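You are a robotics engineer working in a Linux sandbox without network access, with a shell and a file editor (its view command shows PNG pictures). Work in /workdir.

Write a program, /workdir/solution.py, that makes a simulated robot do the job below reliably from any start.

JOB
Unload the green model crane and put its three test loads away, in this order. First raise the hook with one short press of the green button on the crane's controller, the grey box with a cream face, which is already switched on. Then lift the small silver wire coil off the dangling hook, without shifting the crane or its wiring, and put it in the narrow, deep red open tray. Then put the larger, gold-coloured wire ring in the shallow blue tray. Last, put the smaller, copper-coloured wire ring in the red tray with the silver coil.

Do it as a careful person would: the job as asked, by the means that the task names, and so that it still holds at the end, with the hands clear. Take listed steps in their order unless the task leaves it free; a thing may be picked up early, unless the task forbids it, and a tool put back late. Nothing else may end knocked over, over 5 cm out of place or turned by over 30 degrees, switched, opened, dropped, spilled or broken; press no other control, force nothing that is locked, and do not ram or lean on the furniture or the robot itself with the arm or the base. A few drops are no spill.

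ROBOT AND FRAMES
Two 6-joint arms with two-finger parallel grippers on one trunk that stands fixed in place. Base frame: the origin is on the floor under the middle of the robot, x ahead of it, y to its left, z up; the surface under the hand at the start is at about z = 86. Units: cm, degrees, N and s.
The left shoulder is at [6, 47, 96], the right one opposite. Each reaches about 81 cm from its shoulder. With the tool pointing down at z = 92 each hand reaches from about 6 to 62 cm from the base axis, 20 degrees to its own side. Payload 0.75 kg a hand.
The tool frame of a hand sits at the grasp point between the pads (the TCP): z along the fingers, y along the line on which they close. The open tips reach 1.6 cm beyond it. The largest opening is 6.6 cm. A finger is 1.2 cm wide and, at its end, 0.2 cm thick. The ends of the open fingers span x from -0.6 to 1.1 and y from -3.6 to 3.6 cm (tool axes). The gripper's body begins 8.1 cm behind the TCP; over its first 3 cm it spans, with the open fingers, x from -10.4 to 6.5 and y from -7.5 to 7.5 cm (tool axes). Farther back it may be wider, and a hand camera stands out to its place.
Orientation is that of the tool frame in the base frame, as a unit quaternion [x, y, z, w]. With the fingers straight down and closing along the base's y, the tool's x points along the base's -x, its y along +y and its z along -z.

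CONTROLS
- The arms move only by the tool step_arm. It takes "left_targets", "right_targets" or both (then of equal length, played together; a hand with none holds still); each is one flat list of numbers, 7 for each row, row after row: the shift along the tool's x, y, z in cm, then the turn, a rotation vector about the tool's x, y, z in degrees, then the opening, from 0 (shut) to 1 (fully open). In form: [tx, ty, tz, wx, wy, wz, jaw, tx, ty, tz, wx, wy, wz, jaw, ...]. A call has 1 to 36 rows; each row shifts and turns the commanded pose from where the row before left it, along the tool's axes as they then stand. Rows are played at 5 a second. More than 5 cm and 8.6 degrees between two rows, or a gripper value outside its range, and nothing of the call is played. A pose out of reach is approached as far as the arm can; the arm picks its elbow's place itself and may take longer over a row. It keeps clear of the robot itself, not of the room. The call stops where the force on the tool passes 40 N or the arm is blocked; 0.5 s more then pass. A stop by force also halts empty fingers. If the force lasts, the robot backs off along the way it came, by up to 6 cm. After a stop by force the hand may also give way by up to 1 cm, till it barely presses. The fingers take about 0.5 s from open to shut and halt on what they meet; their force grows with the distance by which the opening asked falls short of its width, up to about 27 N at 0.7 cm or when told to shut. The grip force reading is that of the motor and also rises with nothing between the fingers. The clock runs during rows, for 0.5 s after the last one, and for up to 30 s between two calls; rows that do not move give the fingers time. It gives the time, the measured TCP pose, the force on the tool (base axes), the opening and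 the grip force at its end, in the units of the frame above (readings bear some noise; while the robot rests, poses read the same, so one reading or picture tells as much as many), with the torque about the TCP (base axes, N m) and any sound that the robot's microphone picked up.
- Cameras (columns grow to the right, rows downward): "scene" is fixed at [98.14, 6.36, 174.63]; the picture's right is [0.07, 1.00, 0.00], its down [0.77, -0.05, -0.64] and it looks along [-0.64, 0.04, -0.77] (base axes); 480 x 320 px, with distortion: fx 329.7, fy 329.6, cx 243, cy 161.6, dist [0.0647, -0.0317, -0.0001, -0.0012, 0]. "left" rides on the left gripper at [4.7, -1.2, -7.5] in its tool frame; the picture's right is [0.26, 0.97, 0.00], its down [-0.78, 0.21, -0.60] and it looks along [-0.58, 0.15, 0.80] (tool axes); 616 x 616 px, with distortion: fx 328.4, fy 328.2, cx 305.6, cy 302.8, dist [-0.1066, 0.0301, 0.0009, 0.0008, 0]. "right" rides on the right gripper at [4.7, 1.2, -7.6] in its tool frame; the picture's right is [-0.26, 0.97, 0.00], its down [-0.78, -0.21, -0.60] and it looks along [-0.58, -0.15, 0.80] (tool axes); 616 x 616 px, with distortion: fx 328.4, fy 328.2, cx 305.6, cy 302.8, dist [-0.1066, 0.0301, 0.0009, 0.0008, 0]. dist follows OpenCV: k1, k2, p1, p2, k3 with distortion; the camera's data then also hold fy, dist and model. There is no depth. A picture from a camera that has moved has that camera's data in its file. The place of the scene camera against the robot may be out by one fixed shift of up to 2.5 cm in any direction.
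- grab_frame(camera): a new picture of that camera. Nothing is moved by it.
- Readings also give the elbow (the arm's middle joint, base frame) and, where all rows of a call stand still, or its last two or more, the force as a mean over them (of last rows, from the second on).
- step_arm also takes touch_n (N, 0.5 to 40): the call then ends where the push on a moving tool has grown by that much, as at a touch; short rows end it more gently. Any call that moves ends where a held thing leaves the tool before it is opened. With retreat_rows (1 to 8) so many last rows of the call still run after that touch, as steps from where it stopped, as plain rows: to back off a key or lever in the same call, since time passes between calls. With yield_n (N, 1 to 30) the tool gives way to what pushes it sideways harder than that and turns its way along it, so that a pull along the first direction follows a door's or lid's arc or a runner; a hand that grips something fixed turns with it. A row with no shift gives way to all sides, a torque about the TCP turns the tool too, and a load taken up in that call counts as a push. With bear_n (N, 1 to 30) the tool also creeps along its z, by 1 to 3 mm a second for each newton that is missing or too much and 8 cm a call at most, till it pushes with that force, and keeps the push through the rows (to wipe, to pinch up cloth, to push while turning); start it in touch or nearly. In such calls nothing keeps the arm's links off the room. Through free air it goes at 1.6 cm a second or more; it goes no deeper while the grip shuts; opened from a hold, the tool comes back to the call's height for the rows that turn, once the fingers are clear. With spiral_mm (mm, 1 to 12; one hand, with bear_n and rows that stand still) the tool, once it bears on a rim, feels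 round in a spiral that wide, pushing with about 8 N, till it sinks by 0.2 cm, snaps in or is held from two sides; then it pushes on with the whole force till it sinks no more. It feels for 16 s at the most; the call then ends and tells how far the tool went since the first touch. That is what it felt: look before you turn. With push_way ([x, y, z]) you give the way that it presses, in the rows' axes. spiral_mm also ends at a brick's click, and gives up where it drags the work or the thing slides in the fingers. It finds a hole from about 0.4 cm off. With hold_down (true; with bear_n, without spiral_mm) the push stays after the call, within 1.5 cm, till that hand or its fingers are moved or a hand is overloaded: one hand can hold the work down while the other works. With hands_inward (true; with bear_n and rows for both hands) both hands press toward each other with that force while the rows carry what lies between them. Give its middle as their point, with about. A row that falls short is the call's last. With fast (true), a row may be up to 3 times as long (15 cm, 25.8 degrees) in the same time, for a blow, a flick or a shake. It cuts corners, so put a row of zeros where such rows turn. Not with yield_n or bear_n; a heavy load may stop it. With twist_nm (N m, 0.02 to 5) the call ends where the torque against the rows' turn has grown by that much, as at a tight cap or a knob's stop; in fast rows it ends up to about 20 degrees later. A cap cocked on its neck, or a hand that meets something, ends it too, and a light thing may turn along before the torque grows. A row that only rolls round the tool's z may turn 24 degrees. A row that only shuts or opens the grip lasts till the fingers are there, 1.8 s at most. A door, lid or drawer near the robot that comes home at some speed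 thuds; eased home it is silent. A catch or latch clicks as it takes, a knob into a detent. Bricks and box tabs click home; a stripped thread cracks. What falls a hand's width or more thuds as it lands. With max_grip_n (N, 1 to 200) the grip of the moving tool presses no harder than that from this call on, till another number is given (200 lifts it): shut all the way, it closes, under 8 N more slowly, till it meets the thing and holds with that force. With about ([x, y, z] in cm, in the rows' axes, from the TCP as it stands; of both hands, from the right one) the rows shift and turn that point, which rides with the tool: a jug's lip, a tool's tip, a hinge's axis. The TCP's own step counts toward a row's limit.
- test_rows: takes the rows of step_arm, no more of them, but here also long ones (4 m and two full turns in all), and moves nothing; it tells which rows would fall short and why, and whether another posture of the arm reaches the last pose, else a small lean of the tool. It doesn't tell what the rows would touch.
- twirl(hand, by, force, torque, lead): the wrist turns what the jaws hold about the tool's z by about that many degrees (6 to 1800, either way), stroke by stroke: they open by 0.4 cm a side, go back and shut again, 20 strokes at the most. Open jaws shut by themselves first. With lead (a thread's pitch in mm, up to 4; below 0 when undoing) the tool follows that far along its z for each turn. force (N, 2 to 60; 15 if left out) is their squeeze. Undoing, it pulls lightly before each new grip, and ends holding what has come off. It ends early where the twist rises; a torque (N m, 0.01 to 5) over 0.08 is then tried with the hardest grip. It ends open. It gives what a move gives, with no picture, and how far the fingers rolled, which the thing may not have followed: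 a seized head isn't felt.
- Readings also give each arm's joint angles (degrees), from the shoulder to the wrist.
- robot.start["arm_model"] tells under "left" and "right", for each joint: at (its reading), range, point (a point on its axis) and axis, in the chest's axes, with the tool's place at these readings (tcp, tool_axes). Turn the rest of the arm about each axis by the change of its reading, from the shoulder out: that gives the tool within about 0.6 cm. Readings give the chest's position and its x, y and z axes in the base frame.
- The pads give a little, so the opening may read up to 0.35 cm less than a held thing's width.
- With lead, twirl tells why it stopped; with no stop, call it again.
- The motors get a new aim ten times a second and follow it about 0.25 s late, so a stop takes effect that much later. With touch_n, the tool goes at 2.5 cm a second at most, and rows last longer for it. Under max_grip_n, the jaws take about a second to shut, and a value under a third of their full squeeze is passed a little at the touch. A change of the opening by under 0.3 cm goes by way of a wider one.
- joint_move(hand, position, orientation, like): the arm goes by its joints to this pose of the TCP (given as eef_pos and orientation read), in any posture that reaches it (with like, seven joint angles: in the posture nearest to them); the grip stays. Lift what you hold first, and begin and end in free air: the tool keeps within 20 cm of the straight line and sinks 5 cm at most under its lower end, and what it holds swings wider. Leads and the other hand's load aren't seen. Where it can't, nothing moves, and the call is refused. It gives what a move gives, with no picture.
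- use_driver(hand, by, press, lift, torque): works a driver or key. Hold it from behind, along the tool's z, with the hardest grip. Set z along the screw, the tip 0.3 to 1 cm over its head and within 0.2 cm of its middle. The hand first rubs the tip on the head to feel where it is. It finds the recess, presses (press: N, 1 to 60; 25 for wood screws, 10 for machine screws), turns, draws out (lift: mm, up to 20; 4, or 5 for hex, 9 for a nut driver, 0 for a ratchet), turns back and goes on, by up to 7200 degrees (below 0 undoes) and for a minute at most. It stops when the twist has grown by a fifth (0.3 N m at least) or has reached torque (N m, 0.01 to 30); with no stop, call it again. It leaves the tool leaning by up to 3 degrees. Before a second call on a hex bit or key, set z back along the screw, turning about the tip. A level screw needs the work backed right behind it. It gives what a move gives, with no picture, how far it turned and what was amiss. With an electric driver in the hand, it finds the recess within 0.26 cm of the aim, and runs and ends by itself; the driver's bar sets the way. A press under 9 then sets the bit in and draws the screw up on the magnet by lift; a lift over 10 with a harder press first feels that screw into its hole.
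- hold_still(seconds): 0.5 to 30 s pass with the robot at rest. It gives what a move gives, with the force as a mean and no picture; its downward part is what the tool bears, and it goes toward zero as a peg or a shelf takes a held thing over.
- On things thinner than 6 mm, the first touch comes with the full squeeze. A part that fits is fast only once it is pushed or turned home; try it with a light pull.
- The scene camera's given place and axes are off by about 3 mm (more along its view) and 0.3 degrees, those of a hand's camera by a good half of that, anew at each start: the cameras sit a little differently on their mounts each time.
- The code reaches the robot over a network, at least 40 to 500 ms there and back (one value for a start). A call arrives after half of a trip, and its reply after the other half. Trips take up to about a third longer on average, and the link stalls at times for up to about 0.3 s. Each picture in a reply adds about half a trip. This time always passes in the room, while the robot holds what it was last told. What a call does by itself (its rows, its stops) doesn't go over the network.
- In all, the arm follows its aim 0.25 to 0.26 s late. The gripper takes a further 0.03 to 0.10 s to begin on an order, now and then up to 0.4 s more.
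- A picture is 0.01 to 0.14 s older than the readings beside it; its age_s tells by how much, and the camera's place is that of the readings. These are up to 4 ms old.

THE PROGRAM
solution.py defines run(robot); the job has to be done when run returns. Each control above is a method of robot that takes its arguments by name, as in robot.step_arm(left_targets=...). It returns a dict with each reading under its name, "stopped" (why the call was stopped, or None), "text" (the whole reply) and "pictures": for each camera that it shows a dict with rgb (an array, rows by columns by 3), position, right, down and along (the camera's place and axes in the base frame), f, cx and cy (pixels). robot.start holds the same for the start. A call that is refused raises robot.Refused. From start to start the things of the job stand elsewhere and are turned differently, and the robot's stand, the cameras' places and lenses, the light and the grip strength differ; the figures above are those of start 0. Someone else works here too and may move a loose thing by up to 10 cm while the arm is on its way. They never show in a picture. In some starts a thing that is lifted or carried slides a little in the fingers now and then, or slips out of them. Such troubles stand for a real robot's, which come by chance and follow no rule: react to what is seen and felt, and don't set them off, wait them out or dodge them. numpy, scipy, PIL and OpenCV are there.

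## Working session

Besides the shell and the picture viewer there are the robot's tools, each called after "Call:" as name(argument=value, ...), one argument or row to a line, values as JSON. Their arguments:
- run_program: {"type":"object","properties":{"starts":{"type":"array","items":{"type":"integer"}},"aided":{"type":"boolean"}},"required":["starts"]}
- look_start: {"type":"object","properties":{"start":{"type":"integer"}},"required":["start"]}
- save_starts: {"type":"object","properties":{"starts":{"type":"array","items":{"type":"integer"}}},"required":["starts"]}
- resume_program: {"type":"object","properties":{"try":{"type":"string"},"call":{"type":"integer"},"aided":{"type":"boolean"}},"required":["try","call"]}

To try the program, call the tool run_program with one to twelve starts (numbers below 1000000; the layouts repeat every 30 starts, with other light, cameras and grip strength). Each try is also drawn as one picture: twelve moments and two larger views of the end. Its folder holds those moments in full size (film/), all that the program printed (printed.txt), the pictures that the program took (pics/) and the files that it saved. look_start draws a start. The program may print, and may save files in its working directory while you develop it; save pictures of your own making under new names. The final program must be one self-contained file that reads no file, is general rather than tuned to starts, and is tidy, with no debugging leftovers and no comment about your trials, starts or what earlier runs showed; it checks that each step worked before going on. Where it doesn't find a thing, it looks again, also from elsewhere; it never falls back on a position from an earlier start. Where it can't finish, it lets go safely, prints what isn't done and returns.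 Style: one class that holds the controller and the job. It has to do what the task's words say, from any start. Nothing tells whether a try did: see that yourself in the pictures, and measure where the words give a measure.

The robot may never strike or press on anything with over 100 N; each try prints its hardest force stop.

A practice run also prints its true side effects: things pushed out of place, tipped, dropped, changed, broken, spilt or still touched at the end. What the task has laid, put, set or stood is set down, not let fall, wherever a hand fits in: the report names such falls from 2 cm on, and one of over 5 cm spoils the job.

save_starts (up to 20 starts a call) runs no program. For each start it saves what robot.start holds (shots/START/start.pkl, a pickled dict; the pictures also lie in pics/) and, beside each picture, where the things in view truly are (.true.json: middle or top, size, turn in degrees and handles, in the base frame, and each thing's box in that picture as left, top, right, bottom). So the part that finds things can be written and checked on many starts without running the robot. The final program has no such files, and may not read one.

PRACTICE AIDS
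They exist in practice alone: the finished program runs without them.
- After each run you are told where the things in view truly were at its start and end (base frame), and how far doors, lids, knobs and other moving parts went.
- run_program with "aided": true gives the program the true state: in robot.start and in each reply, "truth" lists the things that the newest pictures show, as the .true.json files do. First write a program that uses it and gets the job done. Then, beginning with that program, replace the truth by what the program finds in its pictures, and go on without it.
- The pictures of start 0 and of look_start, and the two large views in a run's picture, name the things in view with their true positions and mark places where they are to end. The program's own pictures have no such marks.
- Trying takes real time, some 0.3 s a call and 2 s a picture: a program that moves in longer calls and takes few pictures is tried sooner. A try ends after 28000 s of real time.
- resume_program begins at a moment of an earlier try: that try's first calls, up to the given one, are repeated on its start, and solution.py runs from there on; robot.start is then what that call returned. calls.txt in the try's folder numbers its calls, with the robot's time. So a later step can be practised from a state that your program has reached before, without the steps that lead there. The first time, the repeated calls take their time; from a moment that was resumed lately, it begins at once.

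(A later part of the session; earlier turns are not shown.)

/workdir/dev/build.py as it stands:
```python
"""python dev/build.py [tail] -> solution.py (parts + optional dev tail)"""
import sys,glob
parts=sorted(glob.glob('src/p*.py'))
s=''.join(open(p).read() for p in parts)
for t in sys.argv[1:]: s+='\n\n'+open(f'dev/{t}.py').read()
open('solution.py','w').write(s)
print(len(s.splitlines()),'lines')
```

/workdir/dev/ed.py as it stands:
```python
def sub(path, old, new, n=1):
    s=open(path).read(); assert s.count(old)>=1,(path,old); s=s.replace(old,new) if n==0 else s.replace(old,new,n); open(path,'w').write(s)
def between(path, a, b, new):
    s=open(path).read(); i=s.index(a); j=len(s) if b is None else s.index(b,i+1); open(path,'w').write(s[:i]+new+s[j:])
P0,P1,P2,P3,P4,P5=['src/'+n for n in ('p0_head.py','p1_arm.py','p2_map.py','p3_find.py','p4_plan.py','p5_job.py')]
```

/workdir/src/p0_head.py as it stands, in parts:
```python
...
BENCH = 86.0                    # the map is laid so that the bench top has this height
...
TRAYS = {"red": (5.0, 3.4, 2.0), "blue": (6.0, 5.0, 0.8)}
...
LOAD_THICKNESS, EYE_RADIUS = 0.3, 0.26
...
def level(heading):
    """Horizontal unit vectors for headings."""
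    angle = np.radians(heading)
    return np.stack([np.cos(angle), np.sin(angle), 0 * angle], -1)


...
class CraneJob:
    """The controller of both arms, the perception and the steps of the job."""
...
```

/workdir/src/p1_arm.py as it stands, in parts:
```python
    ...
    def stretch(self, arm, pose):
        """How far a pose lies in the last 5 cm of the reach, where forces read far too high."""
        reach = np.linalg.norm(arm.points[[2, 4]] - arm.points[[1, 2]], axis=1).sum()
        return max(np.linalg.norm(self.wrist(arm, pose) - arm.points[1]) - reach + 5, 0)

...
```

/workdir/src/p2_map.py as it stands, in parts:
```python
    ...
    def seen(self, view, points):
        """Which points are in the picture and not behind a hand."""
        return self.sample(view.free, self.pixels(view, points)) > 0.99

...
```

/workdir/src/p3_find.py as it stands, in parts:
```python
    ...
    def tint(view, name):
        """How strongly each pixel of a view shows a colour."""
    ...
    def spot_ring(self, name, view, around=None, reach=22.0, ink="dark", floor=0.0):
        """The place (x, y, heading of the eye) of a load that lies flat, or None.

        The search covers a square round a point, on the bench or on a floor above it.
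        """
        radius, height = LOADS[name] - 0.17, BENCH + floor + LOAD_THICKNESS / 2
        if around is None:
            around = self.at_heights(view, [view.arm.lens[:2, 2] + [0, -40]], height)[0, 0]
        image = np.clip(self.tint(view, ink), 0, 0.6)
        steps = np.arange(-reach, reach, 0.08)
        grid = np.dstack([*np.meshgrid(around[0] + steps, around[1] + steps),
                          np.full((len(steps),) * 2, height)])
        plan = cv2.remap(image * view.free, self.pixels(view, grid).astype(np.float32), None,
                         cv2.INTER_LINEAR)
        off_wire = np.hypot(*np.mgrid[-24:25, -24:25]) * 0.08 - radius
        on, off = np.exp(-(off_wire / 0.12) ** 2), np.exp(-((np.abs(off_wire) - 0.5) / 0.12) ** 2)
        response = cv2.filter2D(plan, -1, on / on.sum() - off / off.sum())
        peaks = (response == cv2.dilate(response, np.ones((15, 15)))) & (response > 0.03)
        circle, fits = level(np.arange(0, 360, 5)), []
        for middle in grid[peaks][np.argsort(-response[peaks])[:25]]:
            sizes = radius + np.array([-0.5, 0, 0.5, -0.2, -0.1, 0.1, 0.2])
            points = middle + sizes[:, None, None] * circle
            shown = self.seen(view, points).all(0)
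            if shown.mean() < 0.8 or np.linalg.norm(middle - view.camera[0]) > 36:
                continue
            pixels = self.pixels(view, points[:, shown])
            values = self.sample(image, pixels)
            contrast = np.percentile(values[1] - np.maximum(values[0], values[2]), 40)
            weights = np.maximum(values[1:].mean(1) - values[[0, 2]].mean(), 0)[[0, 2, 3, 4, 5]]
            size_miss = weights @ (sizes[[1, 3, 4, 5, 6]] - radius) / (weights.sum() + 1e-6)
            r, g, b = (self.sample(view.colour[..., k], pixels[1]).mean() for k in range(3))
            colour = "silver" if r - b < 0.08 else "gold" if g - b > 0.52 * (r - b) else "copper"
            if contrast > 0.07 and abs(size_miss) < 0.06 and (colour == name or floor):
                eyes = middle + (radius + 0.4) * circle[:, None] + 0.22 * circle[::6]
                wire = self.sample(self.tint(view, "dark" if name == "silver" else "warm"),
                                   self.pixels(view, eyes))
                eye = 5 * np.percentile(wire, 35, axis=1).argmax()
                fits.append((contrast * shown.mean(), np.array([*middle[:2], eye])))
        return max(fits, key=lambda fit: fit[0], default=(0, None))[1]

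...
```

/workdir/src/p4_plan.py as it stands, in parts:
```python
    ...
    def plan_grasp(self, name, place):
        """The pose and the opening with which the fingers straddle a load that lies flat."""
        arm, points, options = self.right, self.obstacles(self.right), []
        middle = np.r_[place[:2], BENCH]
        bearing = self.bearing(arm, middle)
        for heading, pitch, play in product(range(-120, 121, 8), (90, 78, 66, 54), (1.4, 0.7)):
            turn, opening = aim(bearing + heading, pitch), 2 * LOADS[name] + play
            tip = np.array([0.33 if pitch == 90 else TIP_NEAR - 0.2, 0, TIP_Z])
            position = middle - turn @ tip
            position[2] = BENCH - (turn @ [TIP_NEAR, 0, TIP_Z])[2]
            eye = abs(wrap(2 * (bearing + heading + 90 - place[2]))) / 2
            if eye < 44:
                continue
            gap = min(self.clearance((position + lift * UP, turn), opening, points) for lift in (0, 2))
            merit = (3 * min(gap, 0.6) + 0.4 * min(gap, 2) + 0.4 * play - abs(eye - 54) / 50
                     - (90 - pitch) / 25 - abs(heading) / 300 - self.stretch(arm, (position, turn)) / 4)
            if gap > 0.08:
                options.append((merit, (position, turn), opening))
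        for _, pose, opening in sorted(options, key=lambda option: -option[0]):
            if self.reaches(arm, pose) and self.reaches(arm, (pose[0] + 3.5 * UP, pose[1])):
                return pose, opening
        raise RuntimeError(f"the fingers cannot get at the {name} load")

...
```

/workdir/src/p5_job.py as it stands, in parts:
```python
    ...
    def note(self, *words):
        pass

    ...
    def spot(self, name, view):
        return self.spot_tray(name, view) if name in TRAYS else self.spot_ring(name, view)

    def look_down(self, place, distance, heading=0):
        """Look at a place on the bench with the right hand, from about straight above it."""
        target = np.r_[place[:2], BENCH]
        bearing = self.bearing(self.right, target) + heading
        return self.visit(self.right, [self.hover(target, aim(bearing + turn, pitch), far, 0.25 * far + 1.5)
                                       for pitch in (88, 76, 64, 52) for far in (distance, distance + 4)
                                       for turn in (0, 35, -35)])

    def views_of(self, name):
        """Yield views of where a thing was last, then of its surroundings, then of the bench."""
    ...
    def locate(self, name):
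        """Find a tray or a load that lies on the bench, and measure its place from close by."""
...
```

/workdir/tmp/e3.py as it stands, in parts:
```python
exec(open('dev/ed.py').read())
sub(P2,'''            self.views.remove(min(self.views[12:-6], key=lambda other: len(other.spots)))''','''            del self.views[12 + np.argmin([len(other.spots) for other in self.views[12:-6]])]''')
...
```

```bash
cd /workdir; cat src/p5_job.py
```

```text
    # ---------------------------------------------------------------- searching

    def note(self, *words):
        pass

    @staticmethod
    def station(x, y, z, heading, pitch):
        return np.array([x, y, z], float), aim(heading, pitch)

    def park(self, arm):
        self.travel(arm, self.station(*STATIONS[arm.name][0]))

    def survey(self):
        """Look over the bench with both hands, which also calibrates the arms and cameras."""
        self.park(self.left)
        for arm in (self.right, self.left):
            self.set_opening(arm, FULL_OPENING)
            for station in STATIONS[arm.name]:
                self.glide(arm, self.station(*station), speed=3.5)
                self.look(arm)
            self.calibrate_mount(arm)
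        for name in (*TRAYS, "gold", "copper"):
            places = (self.spot(name, view) for view in self.views[::-1])
            place = next((place for place in places if place is not None), None)
            if place is not None:
                self.things[name] = place

    def sweep(self, arm):
        """Yield views of the whole bench within an arm's reach."""
        side = np.sign(arm.points[1][1])
        for (x, y), heading in product(((34, 14), (30, 0), (24, -10), (42, 6), (42, 26), (26, 34), (20, 12)),
                                       (20, -25)):
            position = np.array([x, side * y, BENCH + 18])
            view = self.visit(arm, [(position, aim(self.bearing(arm, position) + heading, pitch))
                                    for pitch in (88, 75, 62)])
            if view:
                yield view

    def spot(self, name, view):
        return self.spot_tray(name, view) if name in TRAYS else self.spot_ring(name, view)

    def look_down(self, place, distance, heading=0):
        """Look at a place on the bench with the right hand, from about straight above it."""
        target = np.r_[place[:2], BENCH]
        bearing = self.bearing(self.right, target) + heading
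        return self.visit(self.right, [self.hover(target, aim(bearing + turn, pitch), far, 0.25 * far + 1.5)
                                       for pitch in (88, 76, 64, 52) for far in (distance, distance + 4)
                                       for turn in (0, 35, -35)])

    def views_of(self, name):
        """Yield views of where a thing was last, then of its surroundings, then of the bench."""
        last = self.things.get(name)
        if last is not None:
            looks = [((0, 0), 7, 0), ((0, 0), 14, 60), ((0, 0), 14, -60)]
            looks += [(7 * level(heading)[:2], 12, heading / 4) for heading in (0, 90, 180, -90)]
            for shift, distance, heading in looks:
                view = self.look_down(last[:2] + shift, distance, heading)
                if view:
                    yield view
        yield from self.sweep(self.right)

    def locate(self, name):
        """Find a tray or a load that lies on the bench, and measure its place from close by."""
        for view in self.views_of(name):
            place = self.spot(name, view)
            if place is not None:
                self.things[name] = place
                if np.linalg.norm(np.r_[place[:2], BENCH] - view.camera[0]) > 19:
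                    view = self.look_down(place, 7)
                    closer = self.spot(name, view) if view else None
                    if closer is not None:
                        self.things[name] = closer
                self.note("located", name, self.things[name])
                return self.things[name]
        raise RuntimeError(f"the {name} {'tray' if name in TRAYS else 'load'} is nowhere to be seen")

    def notice_trays(self, view):
        """Take note of a tray that shows in a view where none was known to be."""
        for name in TRAYS:
            place, known = self.spot_tray(name, view), self.things.get(name)
            if place is not None and (known is None or np.linalg.norm(place[:2] - known[:2]) > 1.5):
                self.note("noticed", name, place, known)
                self.things[name] = place

    def first_sight(self, arm, spot, name):
        """A rough place of the button or the hook block, from more views if need be."""
        place, more = spot(self.views), self.sweep(arm)
        while place is None:
            if next(more, None) is None:
                raise RuntimeError(f"the {name} is nowhere to be seen")
            place = spot(self.views[-6:])
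        return place

    # ---------------------------------------------------------------- the crane

    def study_hook(self):
        """Measure the hook's place and the way it opens, and see whether the coil hangs on it."""
        arm, views, block = self.right, [], None
        if "block" not in self.things:
            self.things["block"] = self.first_sight(arm, self.spot_block, "crane's hook")
        self.set_opening(arm, 3.5)
        bearing = self.bearing(arm, self.things["block"])
        for turns in ((-32, -12, 24, 6), (-24, 32, 14, -4)):
            for turn in turns:
                view = self.visit(arm, [self.hover(self.things["block"] - UP, aim(bearing + turn, 40), far)
                                        for far in (9, 11, 13, 16)])
                views += [view] if view else []
            block = self.spot_block(views) if len(views) >= 3 else None
            if block is not None:
                self.things["block"], self.hook_heading = block, self.coil_heading(views, block)
                self.note("hook", block, self.hook_heading)
                if self.hook_heading is not None:
                    return
        if block is None:
            raise RuntimeError("the crane's hook cannot be made out")
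        self.coil_hangs = False

    def aim_at_button(self):
        """Measure the green button from close by; return the pose that just touches it."""
        arm = self.left
        button = self.first_sight(arm, self.spot_button, "green button")
        for _ in range(3):
            self.set_opening(arm, FULL_OPENING)
            bearing = self.bearing(arm, button)
            pitches = [pitch for pitch in (70, 62, 54, 46) if all(
                self.reaches(arm, (button + lift * UP, aim(bearing, pitch))) for lift in (0, 5))]
            if not pitches:
                raise RuntimeError("the green button is out of reach")
            pitch = min(pitches, key=lambda pitch: self.stretch(arm, (button, aim(bearing, pitch))))
            views = [self.visit(arm, [self.hover(button, aim(bearing + turn, pitch - 5), far)
                                      for far in (7, 10)]) for turn in (25, -25)]
            self.set_opening(arm, 0, rows=3)
            views.append(self.visit(arm, [self.hover(button, aim(bearing, pitch), 5.5, 1.5)]))
            found = self.spot_button([view for view in views if view])
            if found is not None and np.linalg.norm(found - button) < 1.5:
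                turn = aim(bearing, pitch)
                return found - turn @ [TIP_NEAR, 0, TIP_Z] - 0.15 * level(bearing), turn
            if found is None:
                self.set_opening(arm, FULL_OPENING)
                found = self.first_sight(arm, lambda views: self.spot_button(views[-3:]), "green button")
            button = found
        raise RuntimeError("the green button cannot be made out")

    def block_shift(self, arm):
        """How far from its resting place an arm's camera sees the hook block, or None."""
        for _ in range(3):
            view = self.look(arm)
            block = self.track_block(view, self.things["block"])
            if block is not None:
                return block - self.things["block"]
        return None

    def raise_hook(self):
        """Press the green button once; only a press that moved nothing is repeated, deeper."""
        arm = self.left
        self.study_hook()
        for overshoot in (1.5, 2.0, 2.5):
            position, turn = self.aim_at_button()
            self.settle(arm, (position + 1.6 * UP, turn), 0.2)
            self.glide(arm, (position + 0.7 * UP, turn), speed=0.4, free=False)
            start, lean = arm.command
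            pressed = (start + position - self.pose(arm)[0] - overshoot * UP, lean)
            released = (pressed[0] + 4.5 * UP, lean)
            try:
                self.play(arm, [blend(arm.command, pressed, 0.5)] + [pressed] * 4 + [released] * 4)
            except InterruptedError as trouble:
                print(f"The press was cut short: {trouble}")
            self.glide(arm, (position + 5 * UP, turn))
            height, shift = self.things["block"][2], self.block_shift(self.right)
            self.note("rise", shift)
            if shift is None:
                self.study_hook()
            else:
                self.things["block"][2] += shift[2]
            if self.things["block"][2] > height + 0.3:
                return
        raise RuntimeError("the hook does not rise")

    def watch_hook(self):
        """Park the left camera where it sees the hook block; return the shift it sees, or None."""
        arm = self.left
        self.set_opening(arm, 5)
        for turn in (22, 8, 34, -8):
            block = self.things["block"]
            view = self.visit(arm, [self.hover(block - UP, aim(self.bearing(arm, block) + turn, pitch), far)
                                    for far in (13, 17, 21, 26) for pitch in (42, 30)])
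            seen = self.track_block(view, self.things["block"]) if view else None
            if seen is not None:
                return seen - self.things["block"]
        return None

    def pinch_coil(self):
        """Close the right fingers on the flat faces of the hanging coil."""
        arm, points = self.right, self.obstacles(self.right, but="block")
        coil = self.things["block"] - COIL_BELOW_BLOCK * UP
        middle = np.array([0.03, 0, TIP_Z - 0.1])
        bearing = self.bearing(arm, coil)
        along = bearing + wrap(2 * (self.hook_heading + 90 - bearing)) / 2
        for twist, pitch in product(range(0, 49, 6), (38, 44)):
            turn = aim(along + twist * np.sign(bearing - along), pitch)
            pose = (coil - turn @ middle, turn)
            if self.reaches(arm, (pose[0] + UP, turn)) and self.clearance(pose, 2.0, points) > 0.5:
                break
        else:
            raise RuntimeError("the coil is out of reach")
        self.travel(arm, self.hover(*pose, 4.5))
        shift = self.block_shift(arm)
        if shift is None or np.linalg.norm(shift) > 0.7:
            raise InterruptedError("the hook is not where it was")
        coil = self.things["block"] + shift - COIL_BELOW_BLOCK * UP
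        pose = (coil - turn @ middle, turn)
        self.set_opening(arm, 2.0)
        self.settle(arm, self.hover(*pose, 1.9), 0.2)
        self.settle(arm, pose, 0.15, speed=0.5)
        self.set_opening(arm, 0, rows=6, max_grip_n=GRIP_FORCE)
        position, turn = self.pose(arm)
        middle, eye = (coil - position) @ turn * [1, 0, 1], UP @ turn * [1, 0, 1]
        self.held = SimpleNamespace(name="silver", middle=middle, eye=eye / np.linalg.norm(eye),
                                    normal=np.array([0.0, 1, 0]), width=LOAD_THICKNESS, release=1.3)
        self.note("pinch", middle)
        self.check_grip()

    def unhook(self):
        """Lift the coil's eye sideways over the hook's tip, and see that the hook stays behind.

        The left camera shows that after a short way; the right one only from farther back.
        """
        arm, rest = self.right, self.watch_hook()
        watcher, distance, rest = (arm, 5, 0) if rest is None else (self.left, 1.6, rest)
        self.pinch_coil()
        position, turn = self.pose(arm)
        side = turn[:, 1] * np.sign(turn[:, 1] @ level(self.hook_heading))
        back = -level(heading_of(turn[:, 2]))
        for aside, lift in ((1.5, 1.15), (1.5, 1.5), (-1.5, 1.15)):
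            off = position + aside * side + lift * UP
            self.glide(arm, (off, turn), speed=0.15, free=False)
            self.glide(arm, (off + distance * back, turn), speed=0.3)
            self.set_opening(arm, 0, rows=4)
            self.check_grip()
            shift = self.block_shift(watcher)
            self.note("unhook", watcher.name, None if shift is None else shift - rest)
            if shift is not None and np.linalg.norm((shift - rest)[:2]) < 0.4:
                self.coil_hangs = False
                self.glide(arm, (off + 5 * back, turn), speed=1.0)
                return
            self.glide(arm, (off, turn), (position, turn), speed=0.3)
        raise RuntimeError("the coil does not come off the hook")

    # ---------------------------------------------------------------- the loads

    def gripping(self):
        """Whether the fingers stand as wide as the held load is."""
        return max(0.12, self.held.width - 0.55) < self.width(self.right) < self.held.width + 0.5

    def check_grip(self):
        self.note("grip", self.held.name, self.width(self.right))
        if not self.gripping():
            raise InterruptedError(f"the {self.held.name} load is not in the fingers")

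    def pick(self, name):
        """Grip a load that lies flat across its diameter, with the fingertips on the bench."""
        arm = self.right
        self.set_opening(arm, 5)
        place = self.locate(name)
        for _ in range(4):
            self.notice_trays(self.views[-1])
            (position, turn), opening = self.plan_grasp(name, place)
            self.set_opening(arm, opening)
            self.travel(arm, (position + 3 * UP, turn))
            seen = self.spot_ring(name, self.look(arm), place, 4.0)
            self.note("pick", name, place, seen, opening)
            if seen is not None and np.linalg.norm(seen[:2] - place[:2]) < 0.6:
                break
            place = self.things[name] = self.locate(name) if seen is None else seen
        else:
            raise InterruptedError(f"the {name} load does not keep still")
        position = position + np.r_[seen[:2] - place[:2], 0]
        self.settle(arm, (position + 0.8 * UP, turn))
        self.glide(arm, (position - 0.35 * UP, turn), speed=0.3, free=False)
        self.note("touch", self.pose(arm)[0] - position)
        self.set_opening(arm, 0, rows=6, max_grip_n=GRIP_FORCE)
        at, turn = self.pose(arm)
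        middle = np.r_[seen[:2] - at[:2], BENCH + LOAD_THICKNESS / 2 - position[2]] @ turn * [1, 0, 1]
        self.held = SimpleNamespace(name=name, middle=middle, eye=level(place[2]) @ turn, normal=UP @ turn,
                                    width=2 * LOADS[name], release=2 * LOADS[name] + 0.4)
        self.check_grip()
        self.glide(arm, (at + 3.3 * UP, turn), speed=0.8)
        self.check_grip()

    def put(self, tray):
        """Carry the held load over a tray, lower it as far as the fingers fit in and let go."""
        arm = self.right
        drop = 0.9 if tray == "red" and self.held.width > 1 else 0.15
        for _ in range(5):
            if tray not in self.things:
                self.locate(tray)
            position, turn = self.plan_release(tray, drop)
            self.travel(arm, (position + (3.0 - drop) * UP, turn), speed=2.2)
            self.check_grip()
            place, seen = self.things[tray], self.spot_tray(tray, self.look(arm), self.things[tray])
            self.note("tray", place, seen)
            if seen is None:
                self.locate(tray)
                continue
            self.things[tray] = seen
            if np.linalg.norm(seen[:2] - place[:2]) < 0.6 and abs(seen[2] - place[2]) < 4:
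                break
        else:
            raise InterruptedError(f"the {tray} tray does not keep still")
        position = position + np.r_[seen[:2] - place[:2], 0]
        self.settle(arm, (position + (TRAYS[tray][2] + 0.1 - drop) * UP, turn))
        self.settle(arm, (position, turn), 0.16, speed=0.4)
        self.check_grip()
        self.note("release at", self.pose(arm)[0] - position)
        self.look(arm)
        self.set_opening(arm, self.held.release, rows=4)
        self.things[self.held.name], self.held = self.things[tray].copy(), None
        self.glide(arm, (position + 3.5 * UP, turn), speed=0.5)

    def lies_in(self, name, tray):
        """Whether the load shows inside the tray, clear of its rim."""
        self.set_opening(self.right, 5)
        place = self.locate(tray)
        area, middle = self.wire_in_tray(name, tray, self.views[-1])
        self.note("in tray", name, area, None if middle is None else self.tray_gap(tray, place, middle))
        return area > 0.4 and self.tray_gap(tray, place, middle) < -0.7

    def recover(self):
        """After a stop or a slip: remember where a lost load fell, and back the right hand off."""
        arm = self.right
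        self.set_opening(arm, arm.opening, rows=4)
        position, turn = self.pose(arm)
        if self.held and (self.coil_hangs or not self.gripping()):
            self.things[self.held.name] = np.r_[(position + turn @ self.held.middle)[:2], 0]
            self.note("lost", position + turn @ self.held.middle, self.width(arm))
            self.set_opening(arm, self.held.release)
            self.held = None
        if self.coil_hangs:
            self.glide(arm, self.hover(position, turn, 4), speed=0.8)
        elif position[2] < BENCH + 5:
            self.glide(arm, (np.r_[position[:2], BENCH + 5], turn), speed=0.8)

    def stow(self, name, tray):
        """Bring a load into its tray; after a slip or a stop, find it again and go on."""
        for attempt in range(8):
            try:
                if attempt and self.coil_hangs:
                    self.park(self.left)
                    self.study_hook()
                if self.coil_hangs:
                    self.unhook()
                    self.park(self.left)
                elif not self.held:
                    if attempt and self.lies_in(name, tray):
                        return
                    self.pick(name)
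                self.put(tray)
                if self.lies_in(name, tray):
                    return
            except InterruptedError as trouble:
                print(f"Looking again: {trouble}")
                self.recover()
        raise RuntimeError("too many attempts failed")

    def let_go(self):
        """Lay a load that is still in the fingers on a free spot of the bench."""
        arm = self.right
        self.recover()
        if not self.held:
            return
        position, points = self.pose(arm)[0], self.obstacles(arm)
        turn = aim(self.bearing(arm, position), 90 if self.held.width > 1 else 70)
        lowest = (np.vstack([self.load_points(), [TIP_NEAR, 0, TIP_Z]]) @ turn.T)[:, 2].min()
        for distance, heading in product((0, 4, 8), (0, 60, -60, 110, -110)):
            spot = np.r_[position[:2], BENCH + 0.2 - lowest] + distance * level(heading)
            if self.clearance((spot, turn), self.held.release, points) > 1 and self.reaches(arm, (spot, turn)):
                self.travel(arm, (spot + 3 * UP, turn))
                self.glide(arm, (spot, turn), speed=0.5)
                break
        self.set_opening(arm, self.held.release, rows=4)
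        self.held = None
        self.recover()

    def run(self):
        """Do the steps in their order, then withdraw both hands."""
        steps = [("raise the hook", self.raise_hook)]
        steps += [(f"put the {name} load in the {tray} tray", partial(self.stow, name, tray))
                  for name, tray in (("silver", "red"), ("gold", "blue"), ("copper", "red"))]
        endings = [partial(self.park, self.right), partial(self.park, self.left)]
        try:
            self.survey()
            while steps:
                steps[0][1]()
                print("Done:", steps.pop(0)[0])
        except Exception as trouble:
            self.note("fail", traceback.format_exc())
            print(f"Stopping: {trouble}. Not done:", "; ".join(words for words, _ in steps))
            endings.insert(0, self.let_go)
        for ending in endings:
            try:
                ending()
            except (RuntimeError, InterruptedError, self.robot.Refused) as trouble:
                print(f"Could not withdraw: {trouble}")


def run(robot):
    CraneJob(robot).run()
```

```bash
cd /workdir; cat tmp/a11.py; echo ------; cat dev/off.py dev/rec.py dev/ex8.py dev/slip.py dev/ex9.py; echo -----; cat tmp/sum.py
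```

```text
exec(open('dev/off.py').read())
import inspect,textwrap
src=open('src/p3_find.py').read();i=src.index('    def spot_ring');j=src.index('    def wire_in_tray')
body=textwrap.dedent(src[i:j]).replace('        if contrast > 0.07','        d=values[1]-np.maximum(values[0],values[2]);ST.append((middle,contrast,np.percentile(d,10),size_miss,colour,np.linalg.norm(middle-view.camera[0]),shown.mean(),np.median(values[[0,2]]),np.median(values[1])))\n        if contrast > 0.07')
ST=[];exec(body);CraneJob.spot_ring=spot_ring
for run in ('017_start94','017_start95','017_start97','017_start99','017_start98'):
    views,cloud,things=pickle.load(open(f'tmp/{run}.pkl','rb'));f=Fake();f.start=pickle.load(open(f'runs/{run}/start.pkl','rb'));J=CraneJob(f)
    for v in views:
        for name,tn in (('silver','solder coil'),('gold','brass wire coil'),('copper','copper wire coil')):
            if name!='silver' and run!='017_start94': continue
            ST.clear();J.spot_ring(name,v);t=v.truth.get(tn)
            for m,c,c10,sm,col,dist,sh,bg,fg in ST:
                true=t is not None and t['centre'][2]<86.5 and np.linalg.norm(m[:2]-t['centre'][:2])<1.2
                if true and c>0.03 or (c>0.06 and col==name and abs(sm)<0.08): print(run[9:],v.number,name,'TRUE ' if true else 'false',m[:2].round(0),'c%.2f c10 %.2f sm %.2f %s d%.0f sh%.1f bg%.2f fg%.2f'%(c,c10,sm,col,dist,sh,bg,fg))
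------
import sys,pickle,time,glob,json
exec(''.join(open(p).read() for p in sorted(glob.glob('src/p*.py'))))
np.set_printoptions(suppress=True,linewidth=170,precision=2)
def truth(st):
    T={}
    for f in glob.glob(f'shots/{st%30}/pics/*.true.json'):
        for t in json.load(open(f))['things']: T[t['name']]=t
    return T
class Fake:
    def grab_frame(s,camera): return s.cur['reply']
def replay(run,upto=None,cal=(5,10),cb=None):
    L=pickle.load(open(f'runs/{run}/log.pkl','rb'));f=Fake();f.start=pickle.load(open(f'runs/{run}/start.pkl','rb'))
    J=CraneJob(f);J.all=[]
    for i,l in enumerate(L[:upto]):
        if l['cam']=='scene': continue
        f.cur=l;J.now=l['last'];arm=getattr(J,l['cam'])
        for a in (J.left,J.right): a.opening=J.width(a)
        J.held=l.get('held');J.things=l.get('things',J.things)
        v=J.look(arm);v.held=J.held;v.things=J.things;v.truth={t['name']:t for t in l['reply'].get('truth',[])};v.tag=l['tag'];J.all.append(v)
        if i in cal: J.calibrate_mount(arm)
        if cb: cb(J,i,v)
    return J
def crop(J,v,P,half,size=300,marks=None):
    d=P-v.camera[0];dist=np.linalg.norm(d);d/=dist
    r=np.cross(d,UP);r/=np.linalg.norm(r);u=np.cross(r,d)
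    g=np.linspace(-half,half,size)
    pts=P+g[None,:,None]*r-g[:,None,None]*u
    px=J.pixels(v,pts).astype(np.float32)
    im=cv2.remap(v.colour,px[...,0],px[...,1],cv2.INTER_CUBIC)
    im=np.clip(im*220,0,255).astype(np.uint8)[:,:,::-1].copy()
    cv2.putText(im,f'{v.number} {getattr(v,"tag","")} d{dist:.0f} h{heading_of(d):.0f} p{np.degrees(np.arcsin(-d[2])):.0f}',(3,14),0,0.45,(0,0,255),1)
    for m in ([] if marks is None else marks):
        e=m-v.camera[0];e=e/(e@d)*dist
        cv2.circle(im,(int(size/2+e@r/half*size/2),int(size/2-e@u/half*size/2)),1,(0,255,255),-1)
    return im
def sheet(ims,cols=4,name='tmp/v.png'):
    ims=list(ims)
    while len(ims)%cols: ims.append(ims[0]*0)
    cv2.imwrite(name,np.vstack([np.hstack(ims[r:r+cols]) for r in range(0,len(ims),cols)]))
import copy, pickle, time, traceback
np.set_printoptions(suppress=True, linewidth=170, precision=2)
class Rec:
    """robot wrapper that logs"""
    def __init__(s, robot):
        s.r = robot; s.start = robot.start; s.log = []; s.last = robot.start; s.tag = ''; s.moves = []
    def step_arm(s, **kw):
        s.last = s.r.step_arm(**kw); s.moves.append((s.tag, kw, s.last)); return s.last
    def hold_still(s, **kw):
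        s.last = s.r.hold_still(**kw); return s.last
    def grab_frame(s, camera):
        r = s.r.grab_frame(camera=camera)
        s.log.append(dict(held=copy.deepcopy(s.job.held), things=copy.deepcopy(s.job.things), hangs=s.job.coil_hangs, tag=s.tag, cam=camera, reply=r, last={k: v for k, v in s.last.items() if k != 'pictures'}))
        return r
    def __getattr__(s, n): return getattr(s.r, n)
    def save(s):
        pickle.dump(s.log, open('log.pkl', 'wb')); pickle.dump(s.start, open('start.pkl', 'wb')); pickle.dump(s.moves, open('moves.pkl', 'wb'))
def run(robot):
    r = Rec(robot); J = r.job = CraneJob(r)
    f = open('notes.txt', 'w')
    def note(*w):
        r.tag = str(w[0]); print('%.0f' % r.last['time_s'], len(r.log), *[round(float(x), 2) if isinstance(x, float) else x for x in w], file=f, flush=True)
    J.note = note
    import builtins
    def quiet(*w):
        note('PRINT', *w)
        if w[0] != 'Done:': builtins.print(*w)
    globals()['print'] = lambda *w, **k: builtins.print(*w, **k) if k else quiet(*w)
    J.run()
    f.close(); r.save()
# dev only: emulated slips, to practise the recovery
import os, re
class Slipper(Rec):
    plan = None   # (load name, tag, nth call with that tag, share of the rows)
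    count = 0
    def step_arm(s, **kw):
        J = s.job
        if s.plan and J.held and J.held.name == s.plan[0] and s.tag == s.plan[1] and 'right_targets' in kw:
            s.count += 1
            if s.count == s.plan[2]:
                rows = np.reshape(kw['right_targets'], (-1, 7)); k = max(1, int(len(rows) * s.plan[3]))
                s.plan = None
                Rec.step_arm(s, right_targets=rows[:k].ravel().tolist())
                o = [0, 0, 0, 0, 0, 0, (J.held.width + 0.9) / 6.6]
                Rec.step_arm(s, right_targets=o * 4)
                r = Rec.step_arm(s, right_targets=[0] * 7 * 4)
                r = dict(r); r['stopped'] = 'emulated: the held thing left the tool'; s.last = r
                return r
        return Rec.step_arm(s, **kw)
PLANS = [('silver', 'grip', 2, 0.9), ('silver', 'unhook', 1, 0.9), ('silver', 'release', 1, 0.3), ('silver', 'release', 1, 0.6),
         ('silver', 'grip', 1, 0.2), ('copper', 'release', 1, 0.7)]
def Rec_(robot, R=Slipper):
    r = R(robot)
    k = int(abs(robot.start['left_eef_pos'][0]) * 100)
    r.plan = PLANS[k % len(PLANS)]; print('PLAN', r.plan, os.getcwd(), end='\n')
    return r
def run(robot):
    r = Rec_(robot); J = r.job = CraneJob(r)
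    f = open('notes.txt', 'w')
    def note(*w):
        r.tag = str(w[0]); print('%.0f' % r.last['time_s'], len(r.log), *[round(float(x), 2) if isinstance(x, float) else x for x in w], file=f, flush=True)
    J.note = note
    import builtins
    def quiet(*w):
        note('PRINT', *w)
        if w[0] != 'Done:': builtins.print(*w)
    globals()['print'] = lambda *w, **k: builtins.print(*w, **k) if k else quiet(*w)
    J.run()
    f.close(); r.save()
-----
import sys,glob,re
for d in sorted(glob.glob(f'runs/{sys.argv[1]}_start*'),key=lambda s:int(s.split('start')[1])):
    L=open(d+'/notes.txt').read().splitlines();o=[]
    for l in L:
        w=l.split(' ',2)[-1]
        if w.startswith(('rise','pinch','unhook','lost','slide','hang')): o.append(re.sub(r'\s+',' ',w))
        elif w.startswith('release at') or w.startswith('touch'):
            v=[float(x) for x in re.findall(r'-?\d+\.\d*',w)]
            if max(map(abs,v))>0.2: o.append(w)
        elif w.startswith('release'): o.append('m'+w.split()[1])
        elif w.startswith('in tray'): o.append('in'+' '.join(w.split()[3:]))
        elif 'None' in w or ('PRINT' in w and 'Done' not in w): o.append(l[:110])
    print(d[5:],' | '.join(o))
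```

```bash
cd /workdir; python tmp/a11.py 2>&1 | grep -E "silver" | awk '{print}' | sort -k4,4 -s | cut -c1-130 | head -80
```

```text
94 22 silver TRUE  [58. -8.] c0.28 c10 0.14 sm -0.01 silver d17 sh1.0 bg0.14 fg0.55
94 23 silver TRUE  [58. -8.] c0.31 c10 0.10 sm -0.01 silver d14 sh1.0 bg0.16 fg0.60
97 23 silver TRUE  [53. -9.] c0.20 c10 -0.09 sm -0.02 silver d15 sh1.0 bg0.22 fg0.54
99 23 silver TRUE  [58. -9.] c0.25 c10 0.11 sm -0.01 silver d15 sh1.0 bg0.20 fg0.57
98 23 silver TRUE  [ 55. -15.] c0.38 c10 0.06 sm -0.00 silver d15 sh1.0 bg0.13 fg0.58
98 24 silver TRUE  [ 55. -15.] c0.34 c10 0.14 sm -0.01 silver d12 sh1.0 bg0.07 fg0.57
98 26 silver TRUE  [ 55. -15.] c0.34 c10 0.11 sm -0.01 silver d14 sh1.0 bg0.12 fg0.54
98 27 silver TRUE  [ 55. -15.] c0.30 c10 0.13 sm -0.00 silver d12 sh1.0 bg0.11 fg0.54
94 23 silver false [ 70. -16.] c0.30 c10 -0.10 sm 0.01 silver d23 sh1.0 bg0.00 fg0.56
95 30 silver false [ 69. -17.] c0.16 c10 -0.28 sm -0.00 silver d25 sh1.0 bg0.02 fg0.37
99 23 silver false [ 70. -17.] c0.31 c10 -0.20 sm 0.01 silver d23 sh1.0 bg0.00 fg0.45
98 22 silver false [65. -8.] c0.08 c10 -0.11 sm -0.02 silver d29 sh1.0 bg0.26 fg0.52
```

```bash
cd /workdir; cat > tmp/e1.py <<'EOF'
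exec(open('dev/ed.py').read())
sub(P3,'''            shown = self.seen(view, points).all(0)
            if shown.mean() < 0.8 or np.linalg.norm(middle - view.camera[0]) > 36:
                continue''','''            shown, distance = self.seen(view, points).all(0), np.linalg.norm(middle - view.camera[0])
            if shown.mean() < 0.8 or distance > 36:
                continue''')
sub(P3,'''contrast = np.percentile(values[1] - np.maximum(values[0], values[2]), 40)''','''contrast = np.percentile(values[1] - np.maximum(values[0], values[2]), [15, 40]).mean()''')
sub(P3,'''if contrast > 0.07 and''','''if contrast > 0.05 and''')
sub(P3,'''fits.append((contrast * shown.mean(), np.array([*middle[:2], eye])))''','''fits.append((contrast * shown.mean() - distance / 100, np.array([*middle[:2], eye])))''')
between(P5,'    def locate(self, name):','    def notice_trays','''    def locate(self, name):
        """Find a tray or a load that lies on the bench, and measure its place from close by."""
        for view in self.views_of(name):
            place = self.spot(name, view)
            if place is not None and np.linalg.norm(np.r_[place[:2], BENCH] - view.camera[0]) > 19:
                view = self.look_down(place, 7)
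                place = self.spot(name, view) if view else None
            if place is not None:
                self.note("located", name, place)
                self.things[name] = place
                return place
        raise RuntimeError(f"the {name} {'tray' if name in TRAYS else 'load'} is nowhere to be seen")

''')
sub(P4,'''            if eye < 44:
                continue
''','''            if eye < 44 and play < 1:
                continue
''')
sub(P4,'''            merit = (3 * min(gap, 0.6) + 0.4 * min(gap, 2) + 0.4 * play - abs(eye - 54) / 50
                     - (90 - pitch) / 25 - abs(heading) / 300 - self.stretch(arm, (position, turn)) / 4)''','''            merit = (3 * min(gap, 0.6) + 0.4 * min(gap, 2) + 0.4 * play - abs(eye - 54) / 50
                     - 1.5 * (eye < 44) - (90 - pitch) / 25 - abs(heading) / 300
                     - self.stretch(arm, (position, turn)) / 4)''')
sub(P5,'return area > 0.4 and','return area > 0.7 and')
EOF
python tmp/e1.py; grep -n "floor\b" src/p3_find.py src/p5_job.py | head -20; grep -n "ink=" src/*.py; grep -h "in tray" runs/01[3-7]_start*/notes.txt | awk '{print $5,$6}' | sort -k1,1 -k2,2n | awk '{a[$1]=a[$1]" "$2} END{for(k in a) print k,a[k]}'
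```

```text
src/p3_find.py:67:    def spot_ring(self, name, view, around=None, reach=22.0, ink="dark", floor=0.0):
src/p3_find.py:70:        The search covers a square round a point, on the bench or on a floor above it.
src/p3_find.py:72:        radius, height = LOADS[name] - 0.17, BENCH + floor + LOAD_THICKNESS / 2
src/p3_find.py:99:            if contrast > 0.05 and abs(size_miss) < 0.06 and (colour == name or floor):
src/p3_find.py:67:    def spot_ring(self, name, view, around=None, reach=22.0, ink="dark", floor=0.0):
gold  0.0 1.98 2.04 2.05 2.07 2.07 2.07 2.07 2.08 2.08 2.08 2.09 2.09 2.09 2.1 2.1 2.1 2.11 2.11 2.12 2.15 2.16 2.18 2.18 2.18 2.19 2.2 2.21 2.22 2.25 2.26 2.27 2.28 2.33 2.49 2.5
copper  0.0 0.0 1.56 1.64 1.7 1.7 1.71 1.72 1.74 1.77 1.77 1.79 1.81 1.82 1.83 1.87 1.88 1.88 1.91 1.91 1.93 1.93 1.95 1.95 1.97 1.98 2.0 2.01 2.02 2.07 2.12 2.13 2.21 2.21 2.26
silver  0.0 0.0 0.0 0.0 0.35 0.51 1.04 1.13 1.15 1.2 1.2 1.2 1.21 1.22 1.25 1.28 1.29 1.29 1.32 1.32 1.34 1.35 1.36 1.37 1.37 1.37 1.37 1.38 1.4 1.41 1.42 1.43 1.45 1.45 1.49 1.51 1.53 1.56 1.62 1.73 1.9
```

```bash
cd /workdir; cat > tmp/e2.py <<'EOF'
exec(open('dev/ed.py').read())
sub(P3,'''around=None, reach=22.0, ink="dark", floor=0.0):''','''around=None, reach=22.0):''')
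sub(P3,'''The search covers a square round a point, on the bench or on a floor above it.''','''The search covers a square of the bench round a point, or else round the view's middle.''')
sub(P3,'BENCH + floor + LOAD_THICKNESS / 2','BENCH + LOAD_THICKNESS / 2')
sub(P3,'np.clip(self.tint(view, ink), 0, 0.6)','np.clip(self.tint(view, "dark"), 0, 0.6)')
sub(P3,'(colour == name or floor)','colour == name')
EOF
python tmp/e2.py
cat > dev/mover.py <<'EOF'
# dev only: emulate things that were moved after the survey, by falsifying what the program remembers
_survey = CraneJob.survey
def survey(self):
    _survey(self)
    g = np.random.default_rng(int(abs(self.robot.start['left_eef_pos'][0]) * 100))
    for n in self.things:
        d = g.uniform(4, 10) * level(g.uniform(0, 360))
        self.things[n] = self.things[n] + [d[0], d[1], g.uniform(-40, 40)]
        self.note('falsified', n, d)
CraneJob.survey = survey
EOF
python dev/build.py rec slip ex9
```

```text
1486 lines
```

Call:
run_program(
  starts=[94,97,99],
  aided=true,
)

```text
start 94: the program ran to its end; ended at 171 s after 83 calls; force stops 0; side effects: none; picture: runs/018_start94/film.png
truly, at the start (base frame, cm): hook up button middle [54.2, 15.0, 90.3], slid to -0.0 (shut 0.0, open 0.3); solder coil middle [62.3, -5.5, 91.7], turned -118.0 degrees; small red tray middle [52.3, -7.3, 87.0], turned -82.0 degrees; brass wire coil middle [42.7, -22.0, 86.2], turned -90.0 degrees; blue load tray middle [31.3, -6.7, 86.4], turned 0.0 degrees; copper wire coil middle [47.7, -12.0, 86.2], turned -90.0 degrees; blue shop towel middle [37.3, 61.3, 86.1]; crane controller plug middle [55.3, 69.0, 90.3], turned -90.0 degrees; crane controller cord middle [51.7, 50.1, 87.0]; hoist line middle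 [62.3, -5.5, 96.3], slid to 0.0 (shut -4.4, open 6.9); crane hook middle [62.3, -5.5, 93.7], turned to -0.0 degrees (shut -100.0, open 100.0); connector box middle [60.2, -5.9, 88.0], turned -85.0 degrees; soldering iron rest middle [67.1, 54.0, 88.3], turned -90.0 degrees; steel rule middle [62.3, -16.7, 86.0], turned -77.0 degrees; crane boom middle [67.0, -10.4, 95.2], turned to -0.0 degrees (shut 0.0, open 360.0); control cable middle [56.7, 2.3, 86.3]
truly, at the end (base frame, cm): hook up button middle [54.2, 15.0, 90.3], slid to -0.0 (shut 0.0, open 0.3); solder coil middle [57.6, -8.6, 86.2], turned -108.0 degrees; small red tray middle [52.3, -7.3, 87.0], turned -82.0 degrees; brass wire coil middle [42.7, -22.0, 86.2], turned -90.0 degrees; blue load tray middle [31.3, -6.7, 86.4], turned 0.0 degrees; connector box middle [60.6, -5.8, 88.0], turned -85.0 degrees; crane hook middle [62.3, -5.4, 95.0], turned to 0.9 degrees (shut -100.0, open 100.0); red wire middle [62.7, -3.0, 87.9]; hoist line middle [62.3, -5.4, 97.6], slid to -1.28 (shut -4.4, open 6.9); driver board middle [62.2, -3.1, 87.0], turned -90.0 degrees; dark red supply wire middle [65.1, -5.6, 88.7]; slewing gear middle [66.2, -10.0, 88.1], turned to 0.0 degrees (shut 0.0, open 360.0); model crane middle [66.4, -12.0, 89.8], turned -90.0 degrees; winch drum middle [66.0, -11.6, 88.0], turned to -175.2 degrees (shut -587.0, open 928.0); hoist line middle [62.3, -5.4, 99.6], slid to -0.43 (shut -1.5, open 2.4); servo lead middle [66.7, -5.2, 89.3]
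truly, parts that move: hook up button slides from 0 (shut) to 3 (open) mm: -0 at the start, -0 to -0 on the way, -0 at the end; hoist line slides from -44 (shut) to 69 (open) mm: 0 at the start, -12.8 to 0 on the way, -12.8 at the end; crane hook turns from -100 (shut) to 100 (open) degrees: -0 at the start, -0.3 to 0.9 on the way, 0.9 at the end; crane boom turns from 0 (shut) to 360 (open) degrees: -0 at the start, -0 to -0 on the way, 0 at the end; swing left button slides from 0 (shut) to 3 (open) mm: -0 at the start, -0 to -0 on the way, -0 at the end; swing right button slides from 0 (shut) to 3 (open) mm: -0 at the start, -0 to -0 on the way, -0 at the end; crane power switch turns from -12 (shut) to 12 (open) degrees: 12 at the start, 12 to 12 on the way, 12 at the end; hook down button slides from 0 (shut) to 3 (open) mm: -0 at the start, -0 to -0 on the way, -0 at the end
PLAN ('silver', 'unhook', 1, 0.9) /workdir/runs/018_start94
Looking again: emulated: the held thing left the tool
Stopping: the right hand finds no free way. Not done: put the silver load in the red tray; put the gold load in the blue tray; put the copper load in the red tray
Could not withdraw: the right hand finds no free way

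start 97: the program ran to its end; ended at 223 s after 95 calls; force stops 0; side effects: none; picture: runs/018_start97/film.png
truly, at the start (base frame, cm): hook up button middle [49.2, 15.0, 90.3], slid to -0.0 (shut 0.0, open 0.3); solder coil middle [57.3, -5.5, 91.7], turned -118.0 degrees; small red tray middle [46.3, -3.1, 87.0], turned 20.0 degrees; brass wire coil middle [37.7, -22.0, 86.2], turned -90.0 degrees; blue load tray middle [30.5, -16.8, 86.4], turned 177.0 degrees; copper wire coil middle [42.7, -12.0, 86.2], turned -90.0 degrees; crane controller plug middle [50.3, 69.0, 90.3], turned -90.0 degrees; blue shop towel middle [32.3, 61.3, 86.1]; crane controller cord middle [46.7, 50.1, 87.0]; connector box middle [55.2, -5.9, 88.0], turned -85.0 degrees; soldering iron rest middle [62.1, 54.0, 88.3], turned -90.0 degrees; crane boom middle [62.0, -10.4, 95.2], turned to -0.0 degrees (shut 0.0, open 360.0); steel rule middle [57.3, -16.7, 86.0], turned -77.0 degrees; soldering iron middle [62.6, 54.0, 89.7], turned 180.0 degrees; solder reel middle [68.0, 66.0, 87.4], turned -90.0 degrees; model crane middle [61.4, -12.0, 89.8], turned -90.0 degrees
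truly, at the end (base frame, cm): hook up button middle [49.2, 15.0, 90.3], slid to -0.0 (shut 0.0, open 0.3); solder coil middle [52.6, -8.6, 86.2], turned -118.0 degrees; small red tray middle [46.3, -3.1, 87.0], turned 20.0 degrees; brass wire coil middle [37.7, -22.0, 86.2], turned -90.0 degrees; blue load tray middle [30.5, -16.8, 86.4], turned 177.0 degrees; copper wire coil middle [42.7, -12.0, 86.2], turned -90.0 degrees; crane controller cord middle [46.7, 50.1, 87.0]; swing left button middle [49.2, 22.4, 90.3], slid to -0.0 (shut 0.0, open 0.3); swing right button middle [49.2, 19.4, 90.3], slid to -0.0 (shut 0.0, open 0.3); crane power switch middle [52.9, 22.1, 90.3], turned to 12.0 degrees (shut -12.0, open 12.0); hoist line middle [57.4, -5.5, 98.6], slid to -0.89 (shut -3.0, open 4.6); hoist line middle [57.4, -5.5, 97.6], slid to -1.34 (shut -4.4, open 6.9); steel rule middle [57.3, -16.7, 86.0], turned -77.0 degrees; crane hook middle [57.4, -5.5, 95.1], turned to 6.7 degrees (shut -100.0, open 100.0); connector box middle [55.2, -5.9, 88.0], turned -85.0 degrees; crane controller middle [50.8, 17.2, 88.0], turned -90.0 degrees
truly, parts that move: hook up button slides from 0 (shut) to 3 (open) mm: -0 at the start, -0 to -0 on the way, -0 at the end; crane boom turns from 0 (shut) to 360 (open) degrees: -0 at the start, -0 to -0 on the way, 0 at the end; swing left button slides from 0 (shut) to 3 (open) mm: -0 at the start, -0 to -0 on the way, -0 at the end; swing right button slides from 0 (shut) to 3 (open) mm: -0 at the start, -0 to -0 on the way, -0 at the end; crane power switch turns from -12 (shut) to 12 (open) degrees: 12 at the start, 12 to 12 on the way, 12 at the end; hook down button slides from 0 (shut) to 3 (open) mm: -0 at the start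, -0 to -0 on the way, -0 at the end; speed dial turns from -60 (shut) to 60 (open) degrees: -0 at the start, -0 to -0 on the way, -0 at the end; hoist line slides from -44 (shut) to 69 (open) mm: 0 at the start, -13.4 to 0 on the way, -13.4 at the end
PLAN ('silver', 'unhook', 1, 0.9) /workdir/runs/018_start97
Looking again: emulated: the held thing left the tool
Stopping: the red tray is nowhere to be seen. Not done: put the silver load in the red tray; put the gold load in the blue tray; put the copper load in the red tray

start 99: the program ran to its end; ended at 169 s after 84 calls; force stops 0; side effects: none; picture: runs/018_start99/film.png
truly, at the start (base frame, cm): hook up button middle [54.2, 15.0, 90.3], slid to -0.0 (shut 0.0, open 0.3); solder coil middle [62.3, -5.5, 91.7], turned -118.0 degrees; small red tray middle [50.0, -5.6, 87.0], turned -136.0 degrees; brass wire coil middle [42.7, -22.0, 86.2], turned -90.0 degrees; blue load tray middle [31.2, -0.3, 86.4], turned -87.0 degrees; copper wire coil middle [47.7, -12.0, 86.2], turned -90.0 degrees; hook down button middle [54.2, 12.0, 90.3], slid to -0.0 (shut 0.0, open 0.3); hoist line middle [62.3, -5.5, 96.3], slid to 0.0 (shut -4.4, open 6.9); swing right button middle [54.2, 19.4, 90.3], slid to -0.0 (shut 0.0, open 0.3); crane hook middle [62.3, -5.5, 93.7], turned to -0.0 degrees (shut -100.0, open 100.0); swing left button middle [54.2, 22.4, 90.3], slid to -0.0 (shut 0.0, open 0.3); connector box middle [60.2, -5.9, 88.0], turned -85.0 degrees; speed dial middle [57.7, 12.5, 90.7], turned to -0.0 degrees (shut -60.0, open 60.0); crane controller middle [55.8, 17.2, 88.0], turned -90.0 degrees; steel rule middle [62.3, -16.7, 86.0], turned -77.0 degrees; control cable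 middle [56.7, 2.3, 86.3]
truly, at the end (base frame, cm): hook up button middle [54.2, 15.0, 90.3], slid to -0.0 (shut 0.0, open 0.3); solder coil middle [58.7, -9.2, 86.2], turned 102.0 degrees; small red tray middle [50.0, -5.6, 87.0], turned -136.0 degrees; blue load tray middle [31.2, -0.3, 86.4], turned -87.0 degrees; connector box middle [60.2, -5.9, 88.0], turned -85.0 degrees; crane hook middle [62.3, -5.4, 95.1], turned to 1.4 degrees (shut -100.0, open 100.0); hoist line knot middle [62.4, -5.5, 95.7], turned to 3.2 degrees (shut 0.0, open 360.0); red wire middle [62.5, -3.1, 87.9]; dark red supply wire middle [64.9, -5.6, 88.7]; driver board middle [62.2, -3.1, 87.0], turned -90.0 degrees; hoist line middle [62.3, -5.5, 97.7], slid to -1.34 (shut -4.4, open 6.9); slewing gear middle [66.2, -10.0, 88.1], turned to -0.0 degrees (shut 0.0, open 360.0); hoist line middle [62.3, -5.5, 98.6], slid to -0.89 (shut -3.0, open 4.6); model crane middle [66.4, -12.0, 89.8], turned -90.0 degrees; winch drum middle [66.0, -11.6, 88.0], turned to -183.0 degrees (shut -587.0, open 928.0); servo lead middle [66.4, -5.3, 89.3]
truly, parts that move: hook up button slides from 0 (shut) to 3 (open) mm: -0 at the start, -0 to -0 on the way, -0 at the end; hook down button slides from 0 (shut) to 3 (open) mm: -0 at the start, -0 to -0 on the way, -0 at the end; hoist line slides from -44 (shut) to 69 (open) mm: 0 at the start, -13.4 to 0 on the way, -13.4 at the end; swing right button slides from 0 (shut) to 3 (open) mm: -0 at the start, -0 to -0 on the way, -0 at the end; crane hook turns from -100 (shut) to 100 (open) degrees: -0 at the start, -0 to 1.4 on the way, 1.4 at the end; swing left button slides from 0 (shut) to 3 (open) mm: -0 at the start, -0 to -0 on the way, -0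 at the end; speed dial turns from -60 (shut) to 60 (open) degrees: -0 at the start, -0 to -0 on the way, -0 at the end; crane power switch turns from -12 (shut) to 12 (open) degrees: 12 at the start, 12 to 12 on the way, 12 at the end
PLAN ('silver', 'unhook', 1, 0.9) /workdir/runs/018_start99
Looking again: emulated: the held thing left the tool
Looking again: the silver load is not in the fingers
Stopping: the right hand finds no free way. Not done: put the silver load in the red tray; put the gold load in the blue tray; put the copper load in the red tray
Could not withdraw: the right hand finds no free way
```

```bash
cd /workdir; for s in 94 97 99; do echo == $s; grep -v "^ \|^Trace" runs/018_start$s/notes.txt | tail -n +5 | cut -c1-170; grep -E "line [0-9]+, in" runs/018_start$s/notes.txt | sed 's/.*line//' | tr '\n' ' '; done
```

```text
== 94
104 21 grip silver 0.28
113 21 grip silver 0.28
113 22 unhook left [0.02 0.06 0.03]
119 22 PRINT Looking again: emulated: the held thing left the tool
121 22 lost [59.01 -8.52 94.1 ] 0.0
125 23 located red [52.39 -6.64  8.52]
125 23 in tray silver 0.0 None
131 24 located silver [ 57.87  -7.93 150.  ]
139 25 pick silver [ 57.87  -7.93 150.  ] [ 57.95  -7.85 175.  ] 3.4
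146 25 touch [ 0.08 -0.04  0.03]
149 25 grip silver 1.82
152 25 grip silver 1.82
152 25 release -0.27 [52.78 -6.9  89.42] [ 37.96  -4.66 -81.17]
152 25 fail Traceback (most recent call last):
RuntimeError: the right hand finds no free way

152 25 PRINT Stopping: the right hand finds no free way. Not done: put the silver load in the red tray; put the gold load in the blue tray; put the copper load in the red
163 25 PRINT Could not withdraw: the right hand finds no free way
 1410, in run  1374, in stow  1315, in put  933, in travel == 97
128 21 grip silver 0.3
138 21 grip silver 0.3
138 22 unhook left [-0.01 -0.04  0.01]
146 22 PRINT Looking again: emulated: the held thing left the tool
147 22 lost [53.53 -9.88 93.82] 0.0
211 34 fail Traceback (most recent call last):
RuntimeError: the red tray is nowhere to be seen

211 34 PRINT Stopping: the red tray is nowhere to be seen. Not done: put the silver load in the red tray; put the gold load in the blue tray; put the copper load in the r
 1410, in run  1371, in stow  1340, in lies_in  1092, in locate == 99
105 21 grip silver 0.3
113 21 grip silver 0.3
113 22 unhook left [ 0.02  0.05 -0.04]
119 22 PRINT Looking again: emulated: the held thing left the tool
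121 22 lost [58.5  -9.21 93.89] 0.02
126 23 located red [ 49.71  -5.62 133.92]
126 23 in tray silver 0.0 None
131 24 located silver [ 57.48  -8.66 155.  ]
139 25 pick silver [ 57.48  -8.66 155.  ] [ 57.48  -8.66 155.  ] 3.4
145 25 touch [ 0.14  0.05 -0.02]
148 25 grip silver 0.29
148 25 PRINT Looking again: the silver load is not in the fingers
150 25 lost [57.45 -8.55 86.14] 0.29
156 25 fail Traceback (most recent call last):
RuntimeError: the right hand finds no free way

156 25 PRINT Stopping: the right hand finds no free way. Not done: put the silver load in the red tray; put the gold load in the blue tray; put the copper load in the red
162 25 PRINT Could not withdraw: the right hand finds no free way
 1410, in run  1371, in stow  1340, in lies_in  1083, in locate  1076, in views_of  1065, in look_down  941, in visit  933, in travel 
```

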